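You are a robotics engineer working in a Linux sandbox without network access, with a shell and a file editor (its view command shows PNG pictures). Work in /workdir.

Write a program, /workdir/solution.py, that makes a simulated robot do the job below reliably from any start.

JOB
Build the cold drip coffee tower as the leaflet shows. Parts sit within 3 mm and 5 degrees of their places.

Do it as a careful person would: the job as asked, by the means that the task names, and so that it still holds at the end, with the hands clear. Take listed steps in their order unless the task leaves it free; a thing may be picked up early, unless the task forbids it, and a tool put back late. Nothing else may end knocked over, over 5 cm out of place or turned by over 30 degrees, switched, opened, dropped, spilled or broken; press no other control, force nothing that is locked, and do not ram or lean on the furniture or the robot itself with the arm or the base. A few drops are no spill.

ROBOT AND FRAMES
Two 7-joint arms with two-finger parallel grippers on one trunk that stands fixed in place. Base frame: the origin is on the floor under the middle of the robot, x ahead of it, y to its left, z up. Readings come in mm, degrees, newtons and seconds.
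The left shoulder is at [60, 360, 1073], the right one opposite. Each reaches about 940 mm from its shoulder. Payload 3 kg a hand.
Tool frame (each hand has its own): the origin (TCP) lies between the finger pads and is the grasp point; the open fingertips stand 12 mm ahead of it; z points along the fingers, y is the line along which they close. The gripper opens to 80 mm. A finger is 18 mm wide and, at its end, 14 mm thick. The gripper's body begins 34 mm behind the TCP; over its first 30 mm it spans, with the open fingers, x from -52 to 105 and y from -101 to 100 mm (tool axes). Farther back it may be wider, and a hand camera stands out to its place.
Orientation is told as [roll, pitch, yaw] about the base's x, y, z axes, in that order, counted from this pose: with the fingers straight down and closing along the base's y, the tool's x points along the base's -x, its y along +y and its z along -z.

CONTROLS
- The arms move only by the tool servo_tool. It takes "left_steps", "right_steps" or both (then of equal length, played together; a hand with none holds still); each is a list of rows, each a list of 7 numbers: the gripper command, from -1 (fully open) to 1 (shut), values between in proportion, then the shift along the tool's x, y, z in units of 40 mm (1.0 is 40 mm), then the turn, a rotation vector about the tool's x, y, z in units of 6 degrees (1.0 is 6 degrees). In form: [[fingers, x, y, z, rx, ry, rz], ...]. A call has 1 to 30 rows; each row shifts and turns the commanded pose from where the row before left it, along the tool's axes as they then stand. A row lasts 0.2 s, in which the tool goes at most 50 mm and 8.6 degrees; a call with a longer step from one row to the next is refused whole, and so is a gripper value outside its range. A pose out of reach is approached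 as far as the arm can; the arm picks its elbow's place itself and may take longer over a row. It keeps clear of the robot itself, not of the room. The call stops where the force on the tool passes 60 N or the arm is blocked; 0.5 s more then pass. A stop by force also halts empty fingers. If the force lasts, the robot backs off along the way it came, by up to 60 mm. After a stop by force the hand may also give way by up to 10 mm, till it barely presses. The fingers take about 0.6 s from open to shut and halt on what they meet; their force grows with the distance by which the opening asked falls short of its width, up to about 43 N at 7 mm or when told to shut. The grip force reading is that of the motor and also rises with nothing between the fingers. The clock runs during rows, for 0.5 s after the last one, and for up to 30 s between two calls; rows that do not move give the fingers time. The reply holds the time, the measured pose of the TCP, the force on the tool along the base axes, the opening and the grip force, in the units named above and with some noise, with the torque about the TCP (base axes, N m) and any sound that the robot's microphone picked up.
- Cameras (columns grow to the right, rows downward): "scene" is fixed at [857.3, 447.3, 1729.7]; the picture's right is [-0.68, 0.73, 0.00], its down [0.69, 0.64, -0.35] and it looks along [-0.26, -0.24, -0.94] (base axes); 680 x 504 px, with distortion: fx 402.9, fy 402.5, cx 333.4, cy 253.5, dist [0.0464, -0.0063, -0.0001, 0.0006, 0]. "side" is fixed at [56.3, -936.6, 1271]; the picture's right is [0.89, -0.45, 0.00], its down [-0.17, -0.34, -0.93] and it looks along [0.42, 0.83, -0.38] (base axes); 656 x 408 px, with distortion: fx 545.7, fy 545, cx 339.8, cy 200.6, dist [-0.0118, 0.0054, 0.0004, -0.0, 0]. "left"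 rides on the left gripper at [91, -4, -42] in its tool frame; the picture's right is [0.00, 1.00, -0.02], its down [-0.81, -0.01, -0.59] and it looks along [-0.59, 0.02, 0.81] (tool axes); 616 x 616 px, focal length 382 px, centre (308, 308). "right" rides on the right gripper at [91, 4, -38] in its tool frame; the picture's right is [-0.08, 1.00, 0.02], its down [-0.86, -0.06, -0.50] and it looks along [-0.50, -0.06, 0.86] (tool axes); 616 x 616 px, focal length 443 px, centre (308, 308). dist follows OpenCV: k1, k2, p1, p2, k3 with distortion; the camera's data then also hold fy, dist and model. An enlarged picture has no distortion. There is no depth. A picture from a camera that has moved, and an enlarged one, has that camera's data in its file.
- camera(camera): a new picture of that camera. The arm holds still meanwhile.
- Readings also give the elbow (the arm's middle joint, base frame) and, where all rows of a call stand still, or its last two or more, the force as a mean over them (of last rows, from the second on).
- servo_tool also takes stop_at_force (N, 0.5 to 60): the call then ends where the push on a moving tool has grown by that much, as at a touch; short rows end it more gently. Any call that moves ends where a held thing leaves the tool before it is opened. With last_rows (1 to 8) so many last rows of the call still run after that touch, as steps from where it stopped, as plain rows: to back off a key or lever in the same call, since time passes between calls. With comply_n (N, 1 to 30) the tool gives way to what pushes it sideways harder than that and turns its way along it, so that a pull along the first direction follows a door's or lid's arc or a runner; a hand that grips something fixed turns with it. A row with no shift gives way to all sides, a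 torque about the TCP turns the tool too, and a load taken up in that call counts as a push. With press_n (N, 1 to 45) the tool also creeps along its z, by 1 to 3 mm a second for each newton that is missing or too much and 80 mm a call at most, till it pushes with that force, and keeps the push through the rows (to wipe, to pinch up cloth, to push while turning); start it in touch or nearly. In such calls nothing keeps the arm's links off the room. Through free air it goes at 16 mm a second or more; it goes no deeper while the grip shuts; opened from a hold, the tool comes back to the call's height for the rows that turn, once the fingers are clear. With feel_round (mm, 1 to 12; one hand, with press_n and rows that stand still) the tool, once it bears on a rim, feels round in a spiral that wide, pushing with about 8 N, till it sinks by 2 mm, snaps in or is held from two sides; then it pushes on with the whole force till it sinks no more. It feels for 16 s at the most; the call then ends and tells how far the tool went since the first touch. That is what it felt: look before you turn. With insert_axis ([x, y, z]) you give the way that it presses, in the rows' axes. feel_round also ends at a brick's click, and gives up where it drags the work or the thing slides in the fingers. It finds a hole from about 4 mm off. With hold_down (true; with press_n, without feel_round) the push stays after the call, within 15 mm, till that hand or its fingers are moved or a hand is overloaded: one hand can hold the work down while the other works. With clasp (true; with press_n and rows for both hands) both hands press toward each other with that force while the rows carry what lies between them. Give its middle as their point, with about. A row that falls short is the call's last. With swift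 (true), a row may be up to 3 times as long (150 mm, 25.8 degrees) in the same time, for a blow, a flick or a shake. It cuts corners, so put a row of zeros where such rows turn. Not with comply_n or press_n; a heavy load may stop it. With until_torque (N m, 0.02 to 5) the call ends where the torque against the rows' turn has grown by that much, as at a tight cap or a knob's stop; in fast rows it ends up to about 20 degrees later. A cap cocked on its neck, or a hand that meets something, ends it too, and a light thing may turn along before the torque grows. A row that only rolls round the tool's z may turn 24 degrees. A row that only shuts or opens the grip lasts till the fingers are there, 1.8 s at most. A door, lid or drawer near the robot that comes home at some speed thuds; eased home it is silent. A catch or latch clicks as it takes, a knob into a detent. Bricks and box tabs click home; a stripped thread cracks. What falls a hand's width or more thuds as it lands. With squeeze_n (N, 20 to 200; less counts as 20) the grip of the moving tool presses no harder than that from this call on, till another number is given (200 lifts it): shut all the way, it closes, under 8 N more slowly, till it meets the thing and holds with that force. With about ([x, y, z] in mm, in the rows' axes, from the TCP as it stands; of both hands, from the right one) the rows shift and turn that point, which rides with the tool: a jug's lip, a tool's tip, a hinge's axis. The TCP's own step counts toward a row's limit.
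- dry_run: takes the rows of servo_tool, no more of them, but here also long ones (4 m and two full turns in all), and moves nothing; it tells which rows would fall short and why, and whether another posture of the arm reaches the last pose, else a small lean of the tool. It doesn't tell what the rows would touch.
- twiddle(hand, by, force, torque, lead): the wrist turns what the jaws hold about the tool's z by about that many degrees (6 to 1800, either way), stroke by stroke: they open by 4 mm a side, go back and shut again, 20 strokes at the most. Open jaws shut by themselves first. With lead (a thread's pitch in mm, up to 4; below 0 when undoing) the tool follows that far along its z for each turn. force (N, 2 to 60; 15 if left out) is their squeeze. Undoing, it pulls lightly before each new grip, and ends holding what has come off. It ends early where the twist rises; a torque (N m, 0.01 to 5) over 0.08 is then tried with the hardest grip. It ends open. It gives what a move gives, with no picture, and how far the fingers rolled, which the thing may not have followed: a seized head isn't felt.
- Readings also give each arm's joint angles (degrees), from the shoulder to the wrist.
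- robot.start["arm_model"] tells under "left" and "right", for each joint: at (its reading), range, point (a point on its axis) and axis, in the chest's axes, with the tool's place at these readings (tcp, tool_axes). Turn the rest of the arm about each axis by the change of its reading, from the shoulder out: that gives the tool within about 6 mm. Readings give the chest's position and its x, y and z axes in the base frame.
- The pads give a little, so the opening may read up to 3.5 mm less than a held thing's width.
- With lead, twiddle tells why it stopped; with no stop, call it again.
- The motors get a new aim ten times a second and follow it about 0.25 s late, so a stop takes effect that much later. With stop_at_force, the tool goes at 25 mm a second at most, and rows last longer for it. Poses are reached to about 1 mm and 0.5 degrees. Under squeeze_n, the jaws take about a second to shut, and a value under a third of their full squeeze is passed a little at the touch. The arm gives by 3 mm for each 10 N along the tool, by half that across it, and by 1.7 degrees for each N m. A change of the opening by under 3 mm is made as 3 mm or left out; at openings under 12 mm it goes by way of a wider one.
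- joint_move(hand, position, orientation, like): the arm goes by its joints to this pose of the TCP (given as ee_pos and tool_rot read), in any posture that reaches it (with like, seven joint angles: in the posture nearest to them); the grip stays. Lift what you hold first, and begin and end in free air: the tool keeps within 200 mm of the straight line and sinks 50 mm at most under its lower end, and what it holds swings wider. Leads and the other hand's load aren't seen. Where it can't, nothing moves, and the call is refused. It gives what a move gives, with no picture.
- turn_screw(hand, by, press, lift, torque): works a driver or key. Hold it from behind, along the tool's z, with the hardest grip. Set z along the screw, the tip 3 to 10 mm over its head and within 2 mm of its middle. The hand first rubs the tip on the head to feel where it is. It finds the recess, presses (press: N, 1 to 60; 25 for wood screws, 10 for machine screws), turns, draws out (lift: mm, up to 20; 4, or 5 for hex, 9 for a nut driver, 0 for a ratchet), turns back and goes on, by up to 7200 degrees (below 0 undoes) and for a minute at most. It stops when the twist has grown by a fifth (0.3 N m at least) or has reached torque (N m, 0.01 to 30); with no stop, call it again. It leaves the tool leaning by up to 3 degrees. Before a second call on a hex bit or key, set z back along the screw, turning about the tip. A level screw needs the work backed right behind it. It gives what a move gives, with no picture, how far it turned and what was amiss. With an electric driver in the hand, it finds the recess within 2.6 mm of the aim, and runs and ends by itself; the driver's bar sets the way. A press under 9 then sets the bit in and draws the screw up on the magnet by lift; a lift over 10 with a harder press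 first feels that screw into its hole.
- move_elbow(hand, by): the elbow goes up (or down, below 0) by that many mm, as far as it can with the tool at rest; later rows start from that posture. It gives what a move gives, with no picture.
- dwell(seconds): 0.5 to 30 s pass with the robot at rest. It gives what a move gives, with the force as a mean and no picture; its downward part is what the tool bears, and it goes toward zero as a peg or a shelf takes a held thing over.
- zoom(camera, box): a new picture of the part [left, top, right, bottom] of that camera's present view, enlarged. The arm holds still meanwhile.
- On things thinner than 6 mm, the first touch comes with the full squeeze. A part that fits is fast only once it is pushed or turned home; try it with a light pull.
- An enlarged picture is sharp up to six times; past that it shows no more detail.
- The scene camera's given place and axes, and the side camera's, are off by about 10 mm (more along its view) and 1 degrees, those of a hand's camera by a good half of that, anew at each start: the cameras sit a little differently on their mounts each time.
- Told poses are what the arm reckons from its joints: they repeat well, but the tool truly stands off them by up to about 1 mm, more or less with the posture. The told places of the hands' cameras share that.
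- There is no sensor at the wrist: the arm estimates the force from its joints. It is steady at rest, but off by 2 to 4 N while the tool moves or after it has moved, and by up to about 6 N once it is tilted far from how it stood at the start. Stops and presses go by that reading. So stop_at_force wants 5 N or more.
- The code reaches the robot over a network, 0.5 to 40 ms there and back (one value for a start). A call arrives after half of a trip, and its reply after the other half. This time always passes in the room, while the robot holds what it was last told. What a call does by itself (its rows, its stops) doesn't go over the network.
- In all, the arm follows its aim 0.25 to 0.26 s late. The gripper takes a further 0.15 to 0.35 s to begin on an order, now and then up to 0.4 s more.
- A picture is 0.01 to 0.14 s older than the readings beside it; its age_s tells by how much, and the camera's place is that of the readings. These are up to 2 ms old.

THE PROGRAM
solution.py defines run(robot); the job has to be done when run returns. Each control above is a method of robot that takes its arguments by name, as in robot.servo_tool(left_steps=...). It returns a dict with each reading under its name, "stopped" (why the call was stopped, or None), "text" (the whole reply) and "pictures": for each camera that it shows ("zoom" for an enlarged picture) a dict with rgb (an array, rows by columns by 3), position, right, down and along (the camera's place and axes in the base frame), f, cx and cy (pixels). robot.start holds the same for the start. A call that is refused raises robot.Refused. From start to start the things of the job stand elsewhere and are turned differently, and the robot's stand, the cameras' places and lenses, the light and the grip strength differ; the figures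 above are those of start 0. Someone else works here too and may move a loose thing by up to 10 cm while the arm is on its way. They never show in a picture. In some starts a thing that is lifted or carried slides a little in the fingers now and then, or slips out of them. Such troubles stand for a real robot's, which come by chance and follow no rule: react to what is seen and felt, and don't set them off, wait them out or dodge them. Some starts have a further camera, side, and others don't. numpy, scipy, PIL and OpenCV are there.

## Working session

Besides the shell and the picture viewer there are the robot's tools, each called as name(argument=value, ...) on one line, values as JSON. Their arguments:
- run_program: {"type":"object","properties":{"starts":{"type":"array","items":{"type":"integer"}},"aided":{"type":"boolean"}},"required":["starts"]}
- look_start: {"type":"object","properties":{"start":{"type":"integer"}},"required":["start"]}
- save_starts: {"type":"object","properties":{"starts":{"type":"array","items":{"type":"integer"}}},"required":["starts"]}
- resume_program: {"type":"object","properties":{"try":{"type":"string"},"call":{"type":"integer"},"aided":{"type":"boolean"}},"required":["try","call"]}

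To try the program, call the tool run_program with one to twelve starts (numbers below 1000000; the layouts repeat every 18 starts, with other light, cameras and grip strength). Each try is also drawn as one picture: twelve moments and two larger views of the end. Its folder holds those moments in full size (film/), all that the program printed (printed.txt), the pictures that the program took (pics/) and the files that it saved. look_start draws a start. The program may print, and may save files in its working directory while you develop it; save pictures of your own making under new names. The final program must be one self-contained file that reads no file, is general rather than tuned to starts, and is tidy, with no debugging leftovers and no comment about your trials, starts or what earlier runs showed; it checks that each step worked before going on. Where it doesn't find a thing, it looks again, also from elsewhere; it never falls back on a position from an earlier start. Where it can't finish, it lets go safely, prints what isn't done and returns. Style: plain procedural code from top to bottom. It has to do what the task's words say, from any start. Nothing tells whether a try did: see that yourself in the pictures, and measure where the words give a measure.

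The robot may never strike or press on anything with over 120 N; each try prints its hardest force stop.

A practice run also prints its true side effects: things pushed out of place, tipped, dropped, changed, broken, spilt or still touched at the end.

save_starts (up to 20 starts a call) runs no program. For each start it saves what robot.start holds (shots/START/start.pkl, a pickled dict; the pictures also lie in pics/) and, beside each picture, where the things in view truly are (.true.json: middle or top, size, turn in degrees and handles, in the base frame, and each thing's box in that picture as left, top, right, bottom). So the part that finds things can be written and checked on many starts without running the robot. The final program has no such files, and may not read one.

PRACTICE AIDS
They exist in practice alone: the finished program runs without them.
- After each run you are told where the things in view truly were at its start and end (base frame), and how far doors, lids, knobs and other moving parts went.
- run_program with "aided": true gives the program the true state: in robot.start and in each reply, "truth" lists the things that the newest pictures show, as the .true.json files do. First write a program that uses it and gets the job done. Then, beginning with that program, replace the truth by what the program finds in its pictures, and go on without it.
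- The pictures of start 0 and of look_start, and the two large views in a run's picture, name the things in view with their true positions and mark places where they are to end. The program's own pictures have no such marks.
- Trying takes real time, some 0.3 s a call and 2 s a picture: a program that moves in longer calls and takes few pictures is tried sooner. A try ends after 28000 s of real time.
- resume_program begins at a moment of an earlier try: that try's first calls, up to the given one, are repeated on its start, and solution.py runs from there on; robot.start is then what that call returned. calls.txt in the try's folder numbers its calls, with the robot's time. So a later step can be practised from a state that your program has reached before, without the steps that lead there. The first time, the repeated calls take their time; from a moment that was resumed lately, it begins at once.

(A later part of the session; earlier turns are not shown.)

```bash
cd /workdir && cat src/4_arms.py src/5_plan.py
```

```text
# ---------------------------------------------------------------------------------------------
# The arms: reach, room and routes
# ---------------------------------------------------------------------------------------------

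DOWN = frame(np.diag([-1.0, 1.0, -1.0]), 0.0)
EASY_POSTURE = np.array([10.0, 10.0, 0.0, 110.0, 0.0, 60.0, -45.0])
EASY_RANGE = np.array([110.0, 100.0, 90.0, 110.0, 160.0, 130.0, 260.0])
ROOMY = 40.0


def other(hand):
    return HANDS[1 - HANDS.index(hand)]


def tool_now(hand):
    rotation = Rotation.from_euler("xyz", W.reply[hand + "_tool_rot"], degrees=True).as_matrix()
    return frame(rotation, W.reply[hand + "_ee_pos"]) @ DOWN @ sag(hand, angles_now(hand)[None])[0]


def angles_now(hand):
    return np.array(W.reply[hand + "_joint angles"], float)


def forward(hand, angles):
    """Tool poses, joint places and joint axes for rows of joint angles."""
    arm, count = W.arms[hand], len(angles)
    poses, points, axes = np.tile(arm.chest, (count, 1, 1)), np.empty((count, 7, 3)), np.empty((count, 7, 3))
    for joint, (point, axis) in enumerate(zip(arm.points, arm.axes)):
        points[:, joint], axes[:, joint] = poses[:, :3, :3] @ point + poses[:, :3, 3], poses[:, :3, :3] @ axis
        turned = Rotation.from_rotvec(np.outer(angles[:, joint] - arm.at[joint], axis), degrees=True)
        poses[:, :3, :3] = poses[:, :3, :3] @ turned.as_matrix()
        poses[:, :3, 3] = points[:, joint] - poses[:, :3, :3] @ point
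    return poses @ arm.tool, points, axes


def strain(hand, angles):
    """How awkward postures are: far from the easy one, or near a joint's limit."""
    spare = np.minimum(angles - W.arms[hand].low, W.arms[hand].high - angles)
    return (((angles - EASY_POSTURE) / EASY_RANGE) ** 2 + np.maximum(1 - spare / 15, 0) ** 2).sum(axis=-1)


def pose_keys(poses, strains):
    return np.c_[(poses[:, :3, 3] - 200 * poses[:, :3, 2]) / 250, poses[:, :3, 2], 0.6 * poses[:, :3, 0], 0.3 * strains]


def learn_arm(hand, start):
    """Read an arm's model and draw a stock of postures from which to solve for poses."""
    model = start["arm_model"][hand]
    low, high = np.array(model["range"], float).T + [[8], [-8]]
    low[3] = 36.0
    arm = W.arms[hand] = SimpleNamespace(
        at=model["at"], low=low, high=high, points=np.array(model["point"]), axes=unit(np.array(model["axis"])),
        tool=frame(Rotation.from_matrix(np.transpose(model["tool_axes"])).as_matrix(), model["tcp"]),
        chest=frame(np.transpose(start["chest axes"]), start["chest position"]))
    stock = W.random.uniform(np.maximum(low, EASY_POSTURE - EASY_RANGE), np.minimum(high, EASY_POSTURE + EASY_RANGE),
                             (120000, 7))
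    poses = forward(hand, stock)[0]
    ahead = poses[:, 0, 3] > 300
    arm.stock, arm.index = stock[ahead], cKDTree(pose_keys(poses[ahead], strain(hand, stock[ahead])))


def solve(hand, tools, angles, ease=0.0):
    """Joint angles for tool poses, found from the given ones, and their strain (inf if out of reach)."""
    arm = W.arms[hand]
    for step in range(14 if ease else 7):
        poses, points, axes = forward(hand, angles)
        error = np.c_[(tools[:, :3, 3] - poses[:, :3, 3]) / 250,
                      np.cross(poses[:, :3, :3], tools[:, :3, :3], axis=1).sum(axis=2) / 2]
        slopes = np.concatenate([np.cross(axes, poses[:, None, :3, 3] - points) / 250, axes], axis=2)
        inward = np.clip(angles, arm.low + 15, arm.high - 15) - angles
        drift = np.radians(ease * (step < 9) * (inward + (EASY_POSTURE - angles) * (70 / EASY_RANGE) ** 2))
        needed = error[..., None] - slopes.swapaxes(1, 2) @ drift[..., None]
        change = (slopes @ np.linalg.solve(slopes.swapaxes(1, 2) @ slopes + 0.002 * np.eye(6), needed))[..., 0] + drift
        change /= np.maximum(1, abs(change).max(axis=1, keepdims=True) / 0.5)
        angles = np.clip(angles + np.degrees(change), arm.low, arm.high)
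    return angles, np.where(length(error) < 0.003, strain(hand, angles), np.inf)


def postures(hand, tools, count):
    """For each tool pose, so many solutions in a row, with their strain."""
    nearest = W.arms[hand].index.query(pose_keys(tools, np.zeros(len(tools))), count)[1]
    return solve(hand, np.repeat(tools, count, axis=0), W.arms[hand].stock[nearest.ravel()], ease=0.6)


def finger_things(side, opening):
    base = turn(z=90 - 90 * side) @ shift(y=opening / 2)
    return [thing([box(8.75, 7, -6, 12)], base @ shift(y=7)),
            thing([box(9.5, 4.5, -23, 0)], base @ shift(y=10, z=-5) @ turn(x=32)),
            thing([box(10.5, 7.5, -39, -24)], base @ shift(y=18.5))]


def wrist_things(hand):
    """A hand without its fingers, in its tool frame. The camera comes last."""
    return [thing([box(20, 100, -62, -34), box(31, 102, -142, -54), box(13.5, 18, -86, -43, x=-38.5),
                   drum(46, -290, -95)], np.eye(4)),
            thing([box(32, 8, -8, 8)], shift(58, 0, -84) @ turn(y=-18)),
            thing([box(20, 17, -42, 0, x=2)], shift(*W.told_mount[hand][:3, 3]))]


def spheres_in(items):
    """Spheres that fill things, as rows of x, y, z and radius."""
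    rows = []
    for item, solid in ((item, solid) for item in items for solid in item.solids):
        half = np.array([solid.a, solid.b, (solid.high - solid.low) / 2])
        free, spacing = half - half.min(), max(half.min(), 8.0)
        grid = np.array(list(itertools.product(*(np.linspace(-f, f, int(2 * f / spacing + 1.9)) for f in free))))
        if solid.round:
            grid[:, :2] *= np.minimum(1, free[0] / (length(grid[:, :2]) + 1e-9))[:, None]
        centres = apply(item.pose, grid + (solid.x, 0, solid.low + half[2]))
        rows.append(np.c_[centres, np.full(len(grid), half.min())])
    return np.vstack(rows)


def carried(poses, spheres):
    """Spheres taken along to each of a stack of poses."""
    return np.dstack([apply(poses, spheres[:, :3]), np.tile(spheres[:, 3], (len(poses), 1))])


def hand_spheres(hand, tools, openings):
    """Spheres that fill a hand's body, and others that fill its fingers, at each tool pose."""
    fingers = []
    for side in (-1, 1):
        fingers.append(carried(tools, spheres_in(finger_things(side, 0.0))))
        fingers[-1][..., :3] += (side * np.reshape(openings, (-1, 1)) / 2 * tools[:, :3, 1])[:, None]
    return carried(tools, spheres_in(wrist_things(hand))), np.hstack(fingers)


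def arm_spheres(hand, angles):
    """Spheres round the arm from the elbow to the wrist, for each posture."""
    _, points, axes = forward(hand, angles)
    elbow, wrist, across = points[:, 3], points[:, 4], axes[:, 5] * SIDES[hand]
    back = axes[:, 4] * np.sign(((elbow - wrist) * axes[:, 4]).sum(axis=1, keepdims=True))
    spheres = [(points[:, 2], 70), (elbow, 100), *((wrist + far * back, 60) for far in (0, 75, 150, 225, 300))]
    spheres += [(wrist + far * back + out * across, size) for far, out, size in ((0, 75, 58), (75, 85, 40), (150, 70, 40))]
    return np.stack([np.c_[centres, np.full(len(centres), size)] for centres, size in spheres], axis=1)


def robot_things(hand, tool, angles, opening):
    """An arm and its hand as things. The camera comes last."""
    links = [thing([drum(0.9 * size, -0.9 * size, 0.9 * size)], shift(*centre))
             for *centre, size in arm_spheres(hand, angles[None])[0]]
    own = finger_things(-1, opening) + finger_things(1, opening) + wrist_things(hand)
    return links + [moved(item, tool @ item.pose) for item in own]


def robot_now(hand):
    return robot_things(hand, tool_now(hand), angles_now(hand), W.reply[hand + "_gripper_width"])


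def gaps(spheres, items):
    """For each row of spheres, the least distance to the things, up to ROOMY."""
    flat = spheres.reshape(-1, 4)
    least, low, high = np.full(len(flat), ROOMY), flat.min(axis=0), flat.max(axis=0)
    for item in items:
        middle, radius = ball(item)
        if length(middle - np.clip(middle, low[:3], high[:3])) < radius + high[3] + ROOMY:
            near = np.flatnonzero(length(flat[:, :3] - middle) < radius + flat[:, 3] + least)
            local = (flat[near, :3] - item.pose[:3, 3]) @ item.pose[:3, :3]
            for solid in item.solids if len(near) else ():
                least[near] = np.minimum(least[near], solid_distance(solid, local) - flat[near, 3])
    return least.reshape(len(spheres), -1).min(axis=1)


def heights(spheres):
    """For each row of spheres, the least height over the table."""
    return (spheres[..., 2] - spheres[..., 3]).min(axis=1) - W.table


def tightness(gap, least):
    """The cost of a gap: endless below the least that will do, and fading as it widens."""
    return np.where(gap < least, np.inf, 14 / (np.clip(gap, least, ROOMY) - least + 3) - 14 / (ROOMY - least + 3))


def trespass(spheres):
    """The cost of reaching into room that the survey did not show to be empty."""
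    cells = (spheres[..., :3] - W.room.corner) / W.room.cell
    spare = ndimage.map_coordinates(W.room.spare, np.moveaxis(cells, -1, 0), order=1, mode="nearest") - spheres[..., 3]
    return np.maximum(15 - spare.min(axis=1), 0) / 10


def judge_paths(hand, paths, openings, obstacles):
    """The cost of each short path of tool poses (inf if blocked or out of reach) and the joint angles at its end."""
    costs, ends = np.zeros(len(paths)), np.zeros((len(paths), 7))
    shoulder = apply(W.arms[hand].chest, W.arms[hand].points[:1])
    costs[(length(paths[..., :3, 3] - 207 * paths[..., :3, 2] - shoulder) > 806).any(axis=1)] = np.inf
    for tools in paths.swapaxes(0, 1):
        live = np.flatnonzero(np.isfinite(costs))
        if not len(live):
            return costs, ends
        body, fingers = hand_spheres(hand, tools[live], openings[live])
        gap = np.minimum(gaps(np.hstack([body, fingers]), obstacles), heights(body) - 3)
        costs[live] = np.maximum(costs[live], tightness(np.where(heights(fingers) > 0, gap, 0), 0.5) + trespass(body))
    angles, worst = postures(hand, paths[live, 0], 3)
    for tools in paths[live].swapaxes(0, 1):
        before = angles
        angles, strains = solve(hand, np.repeat(tools, 3, axis=0), angles)
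        links = arm_spheres(hand, angles)
        cramp = tightness(np.minimum(gaps(links, obstacles), heights(links)), 5) + trespass(links)
        worst = np.maximum(worst, strains + cramp + (abs(angles - before).max(axis=1) / 30) ** 2)
    best = 3 * np.arange(len(live)) + worst.reshape(-1, 3).argmin(axis=1)
    costs[live], ends[live] = costs[live] + worst[best], angles[best]
    return costs, ends


def judge_postures(hand, angles, obstacles):
    """The cost of passing through postures with what the hand holds."""
    tools = forward(hand, angles)[0]
    spheres, cost = [*hand_spheres(hand, tools, W.reply[hand + "_gripper_width"]), arm_spheres(hand, angles)], 0.0
    if hand in W.held:
        item, poses = W.items[W.held[hand].name], tools @ inverse(W.held[hand].pose)
        spheres.append(carried(poses, spheres_in([moved(item, np.eye(4))])))
        cost = (lean(poses) / (12 if item.kind == "grounds glass" else 45)) ** 2 * item.solids[0].round
    spheres = np.hstack(spheres)
    return cost + 3 * tightness(np.minimum(gaps(spheres, obstacles), heights(spheres)), 3) + trespass(spheres)


def find_route(hand, goal, obstacles):
    """Postures through which the arm gets to the goal posture in straight, free moves, or None."""
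    ends = np.array([angles_now(hand), goal])
    shares = W.random.uniform(-0.15, 1.15, (150, 1)).clip(0, 1)
    between = ends[0] + shares * (ends[1] - ends[0])
    tools, (start, end) = forward(hand, between)[0], forward(hand, ends)[0]
    tools[:, :3, 3] = start[:3, 3] + shares * (end[:3, 3] - start[:3, 3])
    tools[:, :3, 3] += W.random.normal((-70, 0, 100), (70, 80, 80), (150, 3)) * W.random.uniform(0.2, 1.6, (150, 1))
    if hand in W.held and W.items[W.held[hand].name].solids[0].round:
        upright = Rotation.from_rotvec(np.cross((tools @ inverse(W.held[hand].pose))[:, :3, 2], UP))
        tools[:, :3, :3] = upright.as_matrix() @ tools[:, :3, :3]
    nodes = np.vstack([ends, solve(hand, tools, between)[0]])
    risks = judge_postures(hand, nodes, obstacles)
    given = min(risks[:2].max(), 8.0)
    risks = np.r_[0, 0, np.maximum(risks[2:] - given / 2, 0)]
    spans = length((nodes[:, None] - nodes) * (1, 1, 1, 1, 0.6, 0.6, 0.4))
    costs, checked = 0.4 + spans / 100 + np.maximum.outer(risks, risks), set()
    while len(checked) < 300:
        previous = dijkstra(costs, indices=1, return_predecessors=True)[1]
        if previous[0] < 0:
            return None
        route = [0]
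        while route[-1] != 1:
            route.append(previous[route[-1]])
        legs = [leg for leg in zip(route, route[1:]) if frozenset(leg) not in checked]
        if not legs:
            return nodes[route[1:]]
        for a, b in legs:
            steps = np.linspace(nodes[a], nodes[b], int(spans[a, b] / 2.5) + 3)
            risk = judge_postures(hand, steps, obstacles)
            own = max(min(risk[k], 8.0) * (node < 2) for k, node in ((0, a), (-1, b)))
            costs[a, b] = costs[b, a] = max(costs[a, b], 0.4 + spans[a, b] / 100 * (1 + risk[1:-1].mean())
                                            + 2 * max(risk[1:-1].max() - own, 0))
            checked.add(frozenset((a, b)))
    return None


# ---------------------------------------------------------------------------------------------
# Choosing hands and grasps
# ---------------------------------------------------------------------------------------------

# In the leaflet's order: the height of each part's seat over the table, the heights over that seat
# at which it enters a close fit, and the parts that it fits into.
STEPS = {
    "upright": SimpleNamespace(height=7, gates=[21], mates=["base"]),
    "carafe": SimpleNamespace(height=24, gates=[4], mates=["base"]),
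    "pale shelf": SimpleNamespace(height=122, gates=[116, 95], mates=["upright"]),
    "grounds glass": SimpleNamespace(height=126, gates=[10], mates=["pale shelf"]),
    "shower screen": SimpleNamespace(height=168, gates=[20], mates=["grounds glass", "pale shelf"]),
    "dark shelf": SimpleNamespace(height=217, gates=[21], mates=["upright"]),
    "water tank": SimpleNamespace(height=221, gates=[10], mates=["dark shelf"]),
    "drip valve": SimpleNamespace(height=211, gates=[98, 24], mates=["water tank", "dark shelf"]),
    "tank lid": SimpleNamespace(height=302, gates=[37, 7], mates=["drip valve", "water tank", "dark shelf"]),
}


SLANTS, TILTS = range(-45, 46, 15), range(-90, 91, 15)


def grasp(place, width, tilt, cost=0.0):
    """A grasp with the pads' middle at a place in the part's frame, closing along its y and tilted about it."""
    return SimpleNamespace(pose=place @ DOWN @ turn(y=tilt) @ shift(z=-3), width=width, cost=cost)


def pad_drop(tilt):
    """How far the lowest corner of a tilted pad lies under its middle."""
    return 9 * np.cos(np.radians(tilt)) + 8.75 * abs(np.sin(np.radians(tilt)))


def upright_grasps():
    """Across an upright as it lies on the table, or by its faces."""
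    across = [grasp(shift(z=z * W.tall) @ turn(y=90) @ shift(z=pad_drop(tilt) + 1.2 - 6 * W.wide) @ turn(z=yaw),
                    width * W.wide, tilt, cost + (tilt / 50) ** 2)
              for z, width, cost in ((65, 60, 0.4), (95, 60, 0), (135, 34, 1), (195, 34, 3))
              for yaw in (0, 180) for tilt in SLANTS]
    return across + [grasp(shift(z=z * W.tall) @ turn(z=90), 12 * W.wide, tilt, cost)
                     for z, cost in ((100, 0), (145, 0.5), (205, 1)) for tilt in TILTS[::2]]


def shelf_grasps(kind):
    """Across a shelf, from its hole to an end or a side, or by its faces."""
    hole, grasps = SHAPES[kind][0].holes[-1].a * W.wide, []
    for tilt in SLANTS:
        height, cost = pad_drop(tilt) + 1.2, (tilt / 50) ** 2
        grasps += [grasp(shift(x * W.wide, 0, height), 60 * W.wide, tilt, cost + abs(x) / 50) for x in (-68, -35, 0, 35, 68)]
        inner = np.sqrt(hole ** 2 - (8.75 / np.cos(np.radians(tilt))) ** 2)
        grasps += [grasp(turn(z=yaw) @ shift(0, side * (outer + inner) / 2, height), outer - inner, tilt, cost + 2.5)
                   for yaw, outer in ((90, 80 * W.wide), (0, 30 * W.wide)) for side in (-1, 1)]
    faces = ((73, 0, -30), (73, 0, 0), (73, 0, 30), (73, 23, 45), (-73, 23, 135),
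             *itertools.product((-33, 33), (21,), (60, 90, 120)))
    return grasps + [grasp(shift(x * W.wide, y * W.wide, 7 * W.tall) @ turn(z=yaw) @ turn(y=90) @ turn(z=roll),
                           14 * W.tall, 0) for x, y, yaw in faces for roll in (-90, 90)]


def round_grasps(kind):
    if kind == "shower screen":
        return [grasp(shift(z=20 * W.tall + pad_drop(tilt) - abs(tilt) / 15), 8 * W.wide, tilt, (tilt / 30) ** 2)
                for tilt in SLANTS]
    if kind == "tank lid":
        return [grasp(shift(z=7.5 * W.tall + pad_drop(tilt)), 62 * W.wide, tilt, (tilt / 70) ** 2) for tilt in TILTS]
    holds = {"carafe": ((76, 47), (30, 60)), "grounds glass": ((52, 54), (24, 54)),
             "water tank": ((76, 62), (40, 62)), "drip valve": ((118, 12), (65, 6))}[kind]
    return [grasp(shift(short * np.sign(tilt), 0, z * W.tall), width * W.wide, tilt, 0.5 * rank + short / 6)
            for rank, (z, width) in enumerate(holds) for tilt in TILTS
            for short in ((0, 2.5, 5) if kind == "carafe" and not rank and abs(tilt) > 40 else (0,))]


def grasps_of(item):
    """The grasps in which the open hand clears the part itself."""
    grasps = (upright_grasps() if item.kind == "upright" else
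              shelf_grasps(item.kind) if item.kind.endswith("shelf") else round_grasps(item.kind))
    spheres = np.hstack(hand_spheres("left", np.array([option.pose for option in grasps]), open_for(grasps)))
    clear = gaps(spheres, [moved(item, np.eye(4))]) > 1.5
    return [option for option, free in zip(grasps, clear) if free and option.width < 76]


def symmetries(kind, step=15):
    """The turns that leave a part as it is."""
    return np.array([turn(z=yaw) for yaw in range(0, 360, step if SHAPES[kind][0].round else 180)])


def open_for(grasps, spare=8):
    return np.array([min(max(option.width, 8) + spare, 80) for option in grasps])


def raised(poses, height, back=0.0):
    """Tool poses lifted and drawn back along the tool."""
    return shift(z=height) @ poses @ shift(z=-back)


def surroundings(name):
    return [item for key, item in W.items.items() if key != name] + W.fixtures


def obstacles_for(hand, name):
    """What is in a hand's way while it handles a part and the other hand watches."""
    angles = W.post[other(hand)]
    return surroundings(name) + robot_things(other(hand), forward(other(hand), angles[None])[0][0], angles, 80)


def best_turns(hand, grasps, turns, costs, ends):
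    """For each grasp, the cheapest of its symmetric turns."""
    best = costs.reshape(len(grasps), -1).argmin(axis=1)
    return [SimpleNamespace(hand=hand, grasp=option, turn=turns[k], cost=costs[row * len(turns) + k] + option.cost / 2,
                            angles=ends[row * len(turns) + k]) for row, (option, k) in enumerate(zip(grasps, best))]


def pick_options(hand, name, grasps, pose):
    turns = symmetries(W.items[name].kind)
    tools = np.concatenate([pose @ turns @ option.pose for option in grasps])
    paths = np.stack([tools, raised(tools, 50), raised(tools, 20, 15), raised(tools, 45, 35)], axis=1)
    openings = np.repeat(open_for(grasps), len(turns))
    return best_turns(hand, grasps, turns, *judge_paths(hand, paths, openings, obstacles_for(hand, name)))


def hover_height(kind):
    return STEPS[kind].gates[0] * W.tall + 6


def place_options(hand, name, grasps, seat):
    item = W.items[name]
    turns, hover = symmetries(item.kind), hover_height(item.kind)
    tools = np.concatenate([seat @ turns @ option.pose for option in grasps])
    stations = (0, 0), (5, 30), (10, 60), (hover / 2, 0), (hover, 0), (hover + 12, 30), (hover + 25, 60)
    paths = np.stack([raised(tools, *station) for station in stations], axis=1)
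    costs, ends = judge_paths(hand, paths, np.repeat(open_for(grasps, -2 if item.kind == "carafe" else 3), len(turns)), obstacles_for(hand, name))
    live, spheres = np.flatnonzero(np.isfinite(costs)), spheres_in([moved(item, seat)])
    for station in (-2, -1) if len(live) else ():
        load = carried(paths[live, station] @ inverse(tools[live]), spheres)
        costs[live] += tightness(gaps(load, surroundings(name)), 4) / 2
    return best_turns(hand, grasps, turns, costs, ends)


def cheapest(options, count):
    return sorted((option for option in options if np.isfinite(option.cost)), key=lambda option: option.cost)[:count]


def pairings(kind, giver, given, grasps):
    """For each grasp, its cheapest turn in which the other hand can take the part from the giver."""
    turns, taker = symmetries(kind, 45), other(giver)
    tools = np.concatenate([inverse(given.pose) @ turns @ option.pose for option in grasps])
    opening, openings = open_for([given])[0], np.repeat(open_for(grasps), len(turns))
    in_the_way = wrist_things(giver) + finger_things(-1, opening) + finger_things(1, opening)
    gap = np.min([gaps(np.hstack(hand_spheres(taker, poses, openings)), in_the_way)
                  for poses in (tools, tools @ shift(z=-40), shift(z=40) @ tools)], axis=0)
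    costs = 2 * tightness(gap, 4) + 4 * np.maximum(tools[:, 2, 2], 0) ** 2
    return best_turns(taker, grasps, turns, costs, tools)


def meeting(name, giver, given, taken):
    """Where in the air two hands best meet with these grasps: the giver's and the taker's postures and the cost."""
    item, taker, count = W.items[name], other(giver), 200
    rotations = Rotation.from_quat(W.random.normal(size=(count, 4)) * ((0, 0, 1, 1) if item.solids[0].round else 1))
    places = W.random.uniform((400, -130, W.table + 180), (640, 160, W.table + 420), (count, 3))
    poses = np.array([frame(rotation, place) for rotation, place in zip(rotations.as_matrix(), places)])
    offers, takes = poses @ given.pose, poses @ taken.turn @ taken.grasp.pose
    opening = np.full(count, 80.0)
    giving = judge_paths(giver, np.stack([offers @ shift(z=-60), offers], axis=1), opening, surroundings(name))
    taking = judge_paths(taker, np.stack([takes, takes @ shift(z=-60)], axis=1), opening, surroundings(name))
    found = []
    for k in np.argsort(giving[0] + taking[0])[:5]:
        cost = giving[0][k] + taking[0][k]
        for first, second, angles, across in ((giver, taker, giving[1][k], taking[1][k]),
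                                              (taker, giver, taking[1][k], giving[1][k])):
            body = robot_things(first, (offers if first == giver else takes)[k], angles, 80)
            cost += 2 * tightness(gaps(arm_spheres(second, across[None]), body), 15)[0]
        found.append(SimpleNamespace(**{**vars(taken), "cost": cost / 2, "offer": giving[1][k], "angles": taking[1][k]}))
    return min(found, key=lambda option: option.cost)


def plan(name, seat):
    """The cheapest way to get a part to its seat: a pick, any handovers and the placing. Empty if there is none."""
    item = W.items[name]
    grasps = grasps_of(item)
    picks, places, ways = {}, {}, []
    for hand in HANDS:
        own = [W.held[hand].grasp] if hand in W.held else []
        places[hand] = place_options(hand, name, own + grasps, seat)
        picks[hand] = ([SimpleNamespace(hand=hand, grasp=option, cost=0.0) for option in own] if W.held else
                       pick_options(hand, name, grasps, item.pose))
        ways += zip(picks[hand], places[hand])

    def total(way):
        return sum(move.cost for move in way) + 1.5 * (len(way) - 2) if way else np.inf

    best = min(ways, key=total)
    for handovers in (1, 2):
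        if total(best) < 3 + 3 * handovers:
            break
        ways = []
        for hand in HANDS:
            ends = cheapest(places[other(hand) if handovers == 1 else hand], 14 if handovers == 1 else 4)
            backward = [pairings(item.kind, hand, end.grasp, grasps) for end in ends if handovers == 2]
            for pick in cheapest(picks[hand], 12 // handovers if ends else 0):
                if handovers == 1:
                    passes = pairings(item.kind, hand, pick.grasp, [end.grasp for end in ends])
                    ways += [(pick, taken, end) for taken, end in zip(passes, ends)]
                    continue
                passes = pairings(item.kind, hand, pick.grasp, grasps)
                ways += [(pick, taken, SimpleNamespace(hand=hand, grasp=end.grasp, turn=inverse(back.turn), cost=back.cost), end)
                         for end, backs in zip(ends, backward) for taken, back in zip(passes, backs)]
        for way in sorted(ways, key=total)[:6]:
            if total(way) + handovers < total(best):
                met = [meeting(name, before.hand, before.grasp, taken) for before, taken in zip(way, way[1:-1])]
                for move, taken in zip(met, way[1:]):
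                    move.cost += taken.cost
                best = min(best, (way[0], *met, way[-1]), key=total)
    return (best if np.isfinite(total(best)) else ()), total(best)
```

```bash
cd /workdir && cat src/6_moves.py src/7_job.py
```

```text
# ---------------------------------------------------------------------------------------------
# Moving and looking
# ---------------------------------------------------------------------------------------------

class Setback(Exception):
    """A step went wrong in a way that another attempt may mend."""


def command(control, **arguments):
    """Run a control, keep its readings and move held parts along. Tells whether it was stopped."""
    try:
        W.reply = getattr(W.robot, control)(**arguments)
    except W.robot.Refused as refusal:
        raise Setback(f"a move was refused ({refusal})")
    for hand, hold in W.held.items():
        W.items[hold.name] = moved(W.items[hold.name], tool_now(hand) @ inverse(hold.pose))
    return bool(W.reply["stopped"])


def set_opening(hand, opening):
    W.grip[hand] = float(np.clip(1 - opening / 40, -1, 1))
    command("servo_tool", **{hand + "_steps": [[W.grip[hand], 0, 0, 0, 0, 0, 0]] * 4})


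def glide(hand, target, step=12.0, force=None):
    """Move the tool straight to a pose, by so much a row. Tells whether it met something on the way."""
    start = tool_now(hand)
    way, spin = target[:3, 3] - start[:3, 3], turn_between(start, target)
    count = int(max(length(way) / step, length(spin) / 2)) + 1
    rows = [np.r_[W.grip[hand], way @ (start @ turn(*spin * k / count))[:3, :3] / count / 40, spin / count / 6].tolist()
            for k in range(count)]
    guard = {"stop_at_force": force} if force else {}
    return any(command("servo_tool", **{hand + "_steps": rows[k:k + 30]}, **guard) for k in range(0, count, 30))


def settle(hand, target):
    """Bring the tool exactly to a pose close by."""
    for _ in range(3):
        tool = tool_now(hand)
        if length(target[:3, 3] - tool[:3, 3]) < 0.25 and length(turn_between(tool, target)) < 0.25:
            break
        glide(hand, target, 6)


def swing(hand, angles):
    tool = forward(hand, angles[None])[0][0]
    orientation = Rotation.from_matrix((tool @ DOWN)[:3, :3]).as_euler("xyz", degrees=True)
    if command("joint_move", hand=hand, position=tool[:3, 3].tolist(), orientation=orientation.tolist(),
               like=angles.tolist()):
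        raise Setback("the arm was stopped on its way")


def check_grip(hand):
    if hand in W.held and W.reply[hand + "_gripper_width"] < 1.5:
        raise Setback(f"the {W.held.pop(hand).name} slipped out of the fingers")


def travel(hand, goal):
    """Take an arm through free air to a posture."""
    if abs(goal - angles_now(hand)).max() < 8 and length((forward(hand, goal[None])[0][0] - tool_now(hand))[:, 3]) < 4:
        return
    obstacles = surroundings(W.held[hand].name if hand in W.held else None) + robot_now(other(hand))
    for _ in range(3):
        route = find_route(hand, goal, obstacles)
        if route is not None:
            break
    else:
        raise Setback("there is no free route")
    for angles in route:
        start = angles_now(hand)
        for stop in np.linspace(start, angles, int(abs(angles - start).max() / 100) + 2)[1:]:
            swing(hand, stop)
            check_grip(hand)


def look(hand, spot=None, radius=None):
    """A view from a hand's camera: all that it sees, or enlarged to a sphere round a spot."""
    size, focal = W.lens[hand]
    local = UP if spot is None else apply(inverse(tool_now(hand) @ mount(hand)), [spot])[0]
    half = size if spot is None else int(max(focal * radius * length(local) / max(local[2], 1) ** 2, size / 12))
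    if half > 0.45 * size:
        return make_view(W.robot.camera(camera=hand)["pictures"][hand], hand)
    column, row = np.clip(focal * local[:2] / local[2] + size / 2, half, size - half).astype(int).tolist()
    reply = W.robot.zoom(camera=hand, box=[column - half, row - half, column + half, row + half])
    return make_view(reply["pictures"]["zoom"], hand)


def viewpoint(hand, eyes, spot, dislike, obstacles):
    """The best posture in which a hand's camera looks from one of the eye points at a spot, or None."""
    along = unit(spot - eyes)
    right = unit(np.cross(W.random.normal(size=eyes.shape), along))
    cameras = np.array([frame(np.c_[x, np.cross(z, x), z], eye) for x, z, eye in zip(right, along, eyes)])
    tools = cameras @ turn(x=-6) @ inverse(mount(hand))
    costs, angles = judge_paths(hand, tools[:, None], np.full(len(tools), 80.0), obstacles)
    costs = costs + dislike(tools[:, :3, 3])
    return angles[costs.argmin()] if np.isfinite(costs.min()) else None


def choose_posts():
    """For each hand, a posture out of the way from which it watches the tower."""
    tower = W.items["base"].pose[:3, 3] + 170 * UP
    for hand, side in zip(HANDS, (1, -1)):
        def in_the_way(places):
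            return (np.maximum(380 - length((places - tower)[:, :2]), 0) / 40 + np.maximum(places[:, 0] - 380, 0) / 100
                    + np.maximum(330 - side * places[:, 1], 0) / 100)

        eyes = W.random.uniform((280, 220, W.table + 280), (500, 440, W.table + 480), (400, 3)) * (1, side, 1)
        W.post[hand] = viewpoint(hand, eyes, tower, in_the_way, surroundings(None))


def room_limits():
    """The robot's own stand, and the left side of the room beyond the kit, where a door and its lever are."""
    edge = max(620, 120 + max(ball(item)[0][1] for item in W.items.values()))
    stand = [thing([drum(110, 600, 1180)], shift(60, side * 360)) for side in (-1, 1)]
    return stand + [thing([box(90, 120, 0, 1900), box(190, 520, 0, 760)], shift()),
                    thing([box(900, 100, 0, 2000)], shift(500, edge + 100)),
                    thing([box(160, 100, 190, 400)], shift(390, edge + 25, W.table))]


def seat_of(name):
    return W.items["base"].pose @ shift(W.sides.get(name, 0) * SLOT * W.wide, 0, STEPS[W.items[name].kind].height * W.tall)


# ---------------------------------------------------------------------------------------------
# The job
# ---------------------------------------------------------------------------------------------

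# The left hand's survey poses, which the right hand mirrors: x, y, height, roll, pitch and yaw.
SURVEY = [(540, 300, 0, 0, 5, 15), (690, 300, -20, 5, 14, 0), (670, 280, -30, 15, 0, -65),
          (540, 70, 0, 0, -18, 0), (620, 80, -20, 0, 12, 0), (620, -10, -30, -20, 0, 55)]
UPRIGHTS = ["first upright", "second upright"]


def swing_to(hand, position, orientation):
    tool = frame(Rotation.from_euler("xyz", orientation, degrees=True).as_matrix(), position) @ DOWN
    angles = angles_now(hand)[None]
    for _ in range(2):
        angles = solve(hand, tool[None], angles, ease=0.3)[0]
    swing(hand, angles[0])


def survey():
    """Look over the table with both hands, and find the kit and what stands round it."""
    height, views = np.mean([tool_now(hand)[2, 3] for hand in HANDS]) + 90, []
    swing_to("right", (400, -360, height), (0, 0, 0))
    for hand, side in SIDES.items():
        set_opening(hand, 54)
        for x, y, z, roll, pitch, yaw in SURVEY:
            swing_to(hand, (x, 80 + side * y, height + z), (side * roll, pitch, side * yaw))
            command("dwell", seconds=0.6)
            views.append(look(hand))
        swing_to(hand, (400, side * 360, height), (0, 0, 0))
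    marks = calibrate(views)
    find_table(views)
    measure_kit(views)
    W.fixtures = [find_leaflet(marks)]
    for name in ["base", *UPRIGHTS, "pale shelf", "dark shelf", "valve holder", "tank lid", "grounds glass",
                 "water tank", "carafe", "shower screen"]:
        kind, side = ("upright", 90) if name in UPRIGHTS else (name, 0)
        W.items[name] = locate(views, kind, list(W.items.values()), side).items[0]
    W.items["drip valve"] = part("drip valve", W.items["valve holder"].pose @ shift(z=4 * W.tall))
    W.fixtures += room_limits()
    W.room = SimpleNamespace(corner=np.zeros(3), cell=1000, spare=np.full((2, 2, 2), 200.0))
    choose_posts()


def best_fit(views, items, others, spread, pivot=None):
    """A fit within the usual spread or, where that leaves edges unseen, a clearly better one from farther off."""
    best = fit(views, items, others, spread, pivot)
    for widening in (3, 6):
        if best.share < 0.75:
            far = fit(views, items, others, np.where(np.array(spread) > 1.5, widening, 1) * spread, pivot)
            far = fit(views, far.items, others, np.minimum(spread, 1.5), pivot)
            best = far if far.share * far.count > 1.15 * best.share * best.count else best
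    return best


def fit_held(views, hand):
    """Measure how a part sits in the fingers."""
    hold, tool = W.held[hand], tool_now(hand)
    result = best_fit(views, [W.items[hold.name]], surroundings(hold.name), [1.6, 0.5, 1.6, 0.8, 2.5, 0.8],
                      tool @ shift(z=3))
    if result.share > 0.3:
        W.items[hold.name], hold.pose = result.items[0], inverse(result.items[0].pose) @ tool
    return result.share > 0.3


def grip(name, move):
    """Close on a part, and tell from the opening whether it is held."""
    set_opening(move.hand, 0)
    if not -4.5 < W.reply[move.hand + "_gripper_width"] - move.grasp.width < 3:
        set_opening(move.hand, open_for([move.grasp])[0])
        return False
    W.items[name] = moved(W.items[name], W.items[name].pose @ move.turn)
    W.held[move.hand] = SimpleNamespace(name=name, grasp=move.grasp,
                                        pose=inverse(W.items[name].pose) @ tool_now(move.hand))
    return True


def pick(name, move):
    hand, kind = move.hand, W.items[name].kind
    set_opening(hand, open_for([move.grasp])[0])
    travel(hand, move.angles)
    command("dwell", seconds=0.5)
    spread = [2, 2, 0.6, *[1.0 * (kind == "drip valve")] * 2, 0 if SHAPES[kind][0].round else 2]
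    middle, radius = ball(W.items[name])
    seen = best_fit([look(hand, middle, radius + 30)], [W.items[name]], surroundings(name), spread)
    if seen.share < 0.35:
        raise Setback(f"the {name} is no longer where it was")
    W.items[name] = seen.items[0]
    target = seen.items[0].pose @ move.turn @ move.grasp.pose
    blocked = glide(hand, raised(target, 18, 6), force=8)
    settle(hand, raised(target, 18, 6))
    blocked = glide(hand, target, 3, force=6)
    held = grip(name, move)
    glide(hand, raised(tool_now(hand), 50), 6)
    if not held:
        raise Setback(f"the fingers missed the {name}")
    check_grip(hand)


def hand_over(name, move):
    taker, giver = move.hand, other(move.hand)
    travel(giver, move.offer)
    set_opening(taker, open_for([move.grasp], 12)[0])
    travel(taker, move.angles)
    command("dwell", seconds=0.5)
    check_grip(giver)
    if not fit_held([look(giver), look(taker)], giver):
        raise Setback(f"the {name} can't be made out in the fingers")
    target = W.items[name].pose @ move.turn @ move.grasp.pose
    settle(taker, raised(target, 0, 35))
    glide(taker, target, 5, force=7)
    settle(taker, target)
    if not grip(name, move):
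        glide(taker, raised(target, 0, 60))
        raise Setback(f"the other hand missed the {name}")
    set_opening(giver, open_for([W.held.pop(giver).grasp])[0])
    glide(giver, raised(tool_now(giver), 0, 60), 8)
    travel(giver, W.post[giver])
    check_grip(taker)


def sight_tower(name, hand):
    """Look at a joint with both hands and set the tower where the working hand sees it. Returns the views."""
    item, step = W.items[name], STEPS[W.items[name].kind]
    ends = ball(item)[0], seat_of(name)[:3, 3] + step.gates[-1] * W.tall * UP
    radius = length(ends[0] - ends[1]) / 2 + max(max(solid.a, solid.b) for solid in item.solids) + 30
    views = [look(side, np.mean(ends, axis=0), radius) for side in (hand, other(hand))]
    mates = [key for key in W.built if W.items[key].kind in step.mates]
    others = [value for key, value in W.items.items() if key not in mates]
    both = best_fit(views, [W.items[key] for key in mates], others, [2, 2, 1.2, 0, 0, 1.0])
    if both.share < 0.3:
        raise Setback("the tower is no longer where it was")
    near = fit(views[:1], both.items, others, [0.6] * 3)
    views[1].pose = shift(*-fit(views[1:], near.items, others, [1.0] * 3).change[:3]) @ views[1].pose
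    motion = near.items[0].pose @ inverse(W.items[mates[0]].pose)
    for key in W.built:
        W.items[key] = moved(W.items[key], motion @ W.items[key].pose)
    return views


def misfit(name, seat):
    """How far a part's middle is from where it would be on a seat, and by what angle it is turned from it."""
    item = W.items[name]
    angle = lean(inverse(seat) @ item.pose) if item.solids[0].round else length(turn_between(seat, item.pose))
    return length(ball(item)[0] - ball(moved(item, seat))[0]), angle


def line_up(name, move, height):
    """Bring a held part to a height straight over its seat, looking and correcting until it is there."""
    for _ in range(4):
        check_grip(move.hand)
        if not fit_held(sight_tower(name, move.hand), move.hand):
            raise Setback(f"the {name} can't be made out in the fingers")
        goal = shift(z=height) @ seat_of(name) @ move.turn
        distance, angle = misfit(name, goal)
        if distance > 4:
            glide(move.hand, goal @ W.held[move.hand].pose, 5, force=9)
        settle(move.hand, goal @ W.held[move.hand].pose)
        if distance < 1.5 and angle < 1.5:
            return


def place(name, move):
    hand, gates = move.hand, np.array(STEPS[W.items[name].kind].gates) * W.tall
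    travel(hand, move.angles)
    command("dwell", seconds=0.5)
    for gate in gates:
        line_up(name, move, gate + 4)
    seated = seat_of(name) @ move.turn @ W.held[hand].pose
    glide(hand, raised(seated, gates[-1] - 5), 1.5, force=6) or glide(hand, raised(seated, min(3, gates[-1] - 5)), 3, force=6) \
        or glide(hand, raised(seated, -4), 1, force=5)
    fit_held(sight_tower(name, hand), hand)
    print("before release", np.round(misfit(name, seat_of(name) @ move.turn), 1))
    set_opening(hand, open_for([W.held.pop(hand).grasp], 4)[0])
    glide(hand, raised(tool_now(hand), 10, 60), 6)
    W.items[name] = best_fit(sight_tower(name, hand), [W.items[name]], surroundings(name), [2, 2, 2, 2, 2, 1]).items[0]
    print("after release", np.round(misfit(name, seat_of(name) @ move.turn), 1))
    W.built.append(name)


def order_uprights():
    """Name the uprights, and give them their slots, in the order that is easiest."""
    lying, choices = [W.items[name] for name in UPRIGHTS], []
    for pair, side in itertools.product((lying, lying[::-1]), (-1, 1)):
        W.items.update(zip(UPRIGHTS, pair))
        W.sides = dict(zip(UPRIGHTS, (side, -side)))
        cost = plan(UPRIGHTS[0], seat_of(UPRIGHTS[0]))[1]
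        W.items[UPRIGHTS[0]] = moved(pair[0], seat_of(UPRIGHTS[0]))
        choices.append((min(cost, 40) + min(plan(UPRIGHTS[1], seat_of(UPRIGHTS[1]))[1], 30), pair, W.sides))
    _, pair, W.sides = min(choices, key=lambda choice: choice[0])
    W.items.update(zip(UPRIGHTS, pair))


def install(name):
    way, _ = plan(name, seat_of(name))
    if not way:
        raise Setback(f"no free way was found for the {name}")
    travel(other(way[0].hand), W.post[other(way[0].hand)])
    if not W.held:
        pick(name, way[0])
    for move in way[1:-1]:
        hand_over(name, move)
    place(name, way[-1])


def begin(robot):
    vars(W).clear()
    W.robot, W.reply, W.random = robot, robot.start, np.random.default_rng(0)
    W.arms, W.items, W.held, W.post, W.lens, W.told_mount, W.built = {}, {}, {}, {}, {}, {}, ["base"]
    W.grip, W.trim = {hand: -1.0 for hand in HANDS}, {hand: np.zeros(13) for hand in HANDS}
    for hand in HANDS:
        picture = robot.start["pictures"][hand]
        learn_arm(hand, robot.start)
        W.told_mount[hand] = inverse(tool_now(hand)) @ camera_pose(picture)
        W.lens[hand] = len(picture["rgb"]), picture["f"]


def run(robot):
    begin(robot)
    try:
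        survey()
        order_uprights()
        for name in UPRIGHTS + list(STEPS)[1:]:
            install(name)
    except Setback as setback:
        print("Not done:", setback)
    for hand in HANDS:
        travel(hand, W.post[hand])
```

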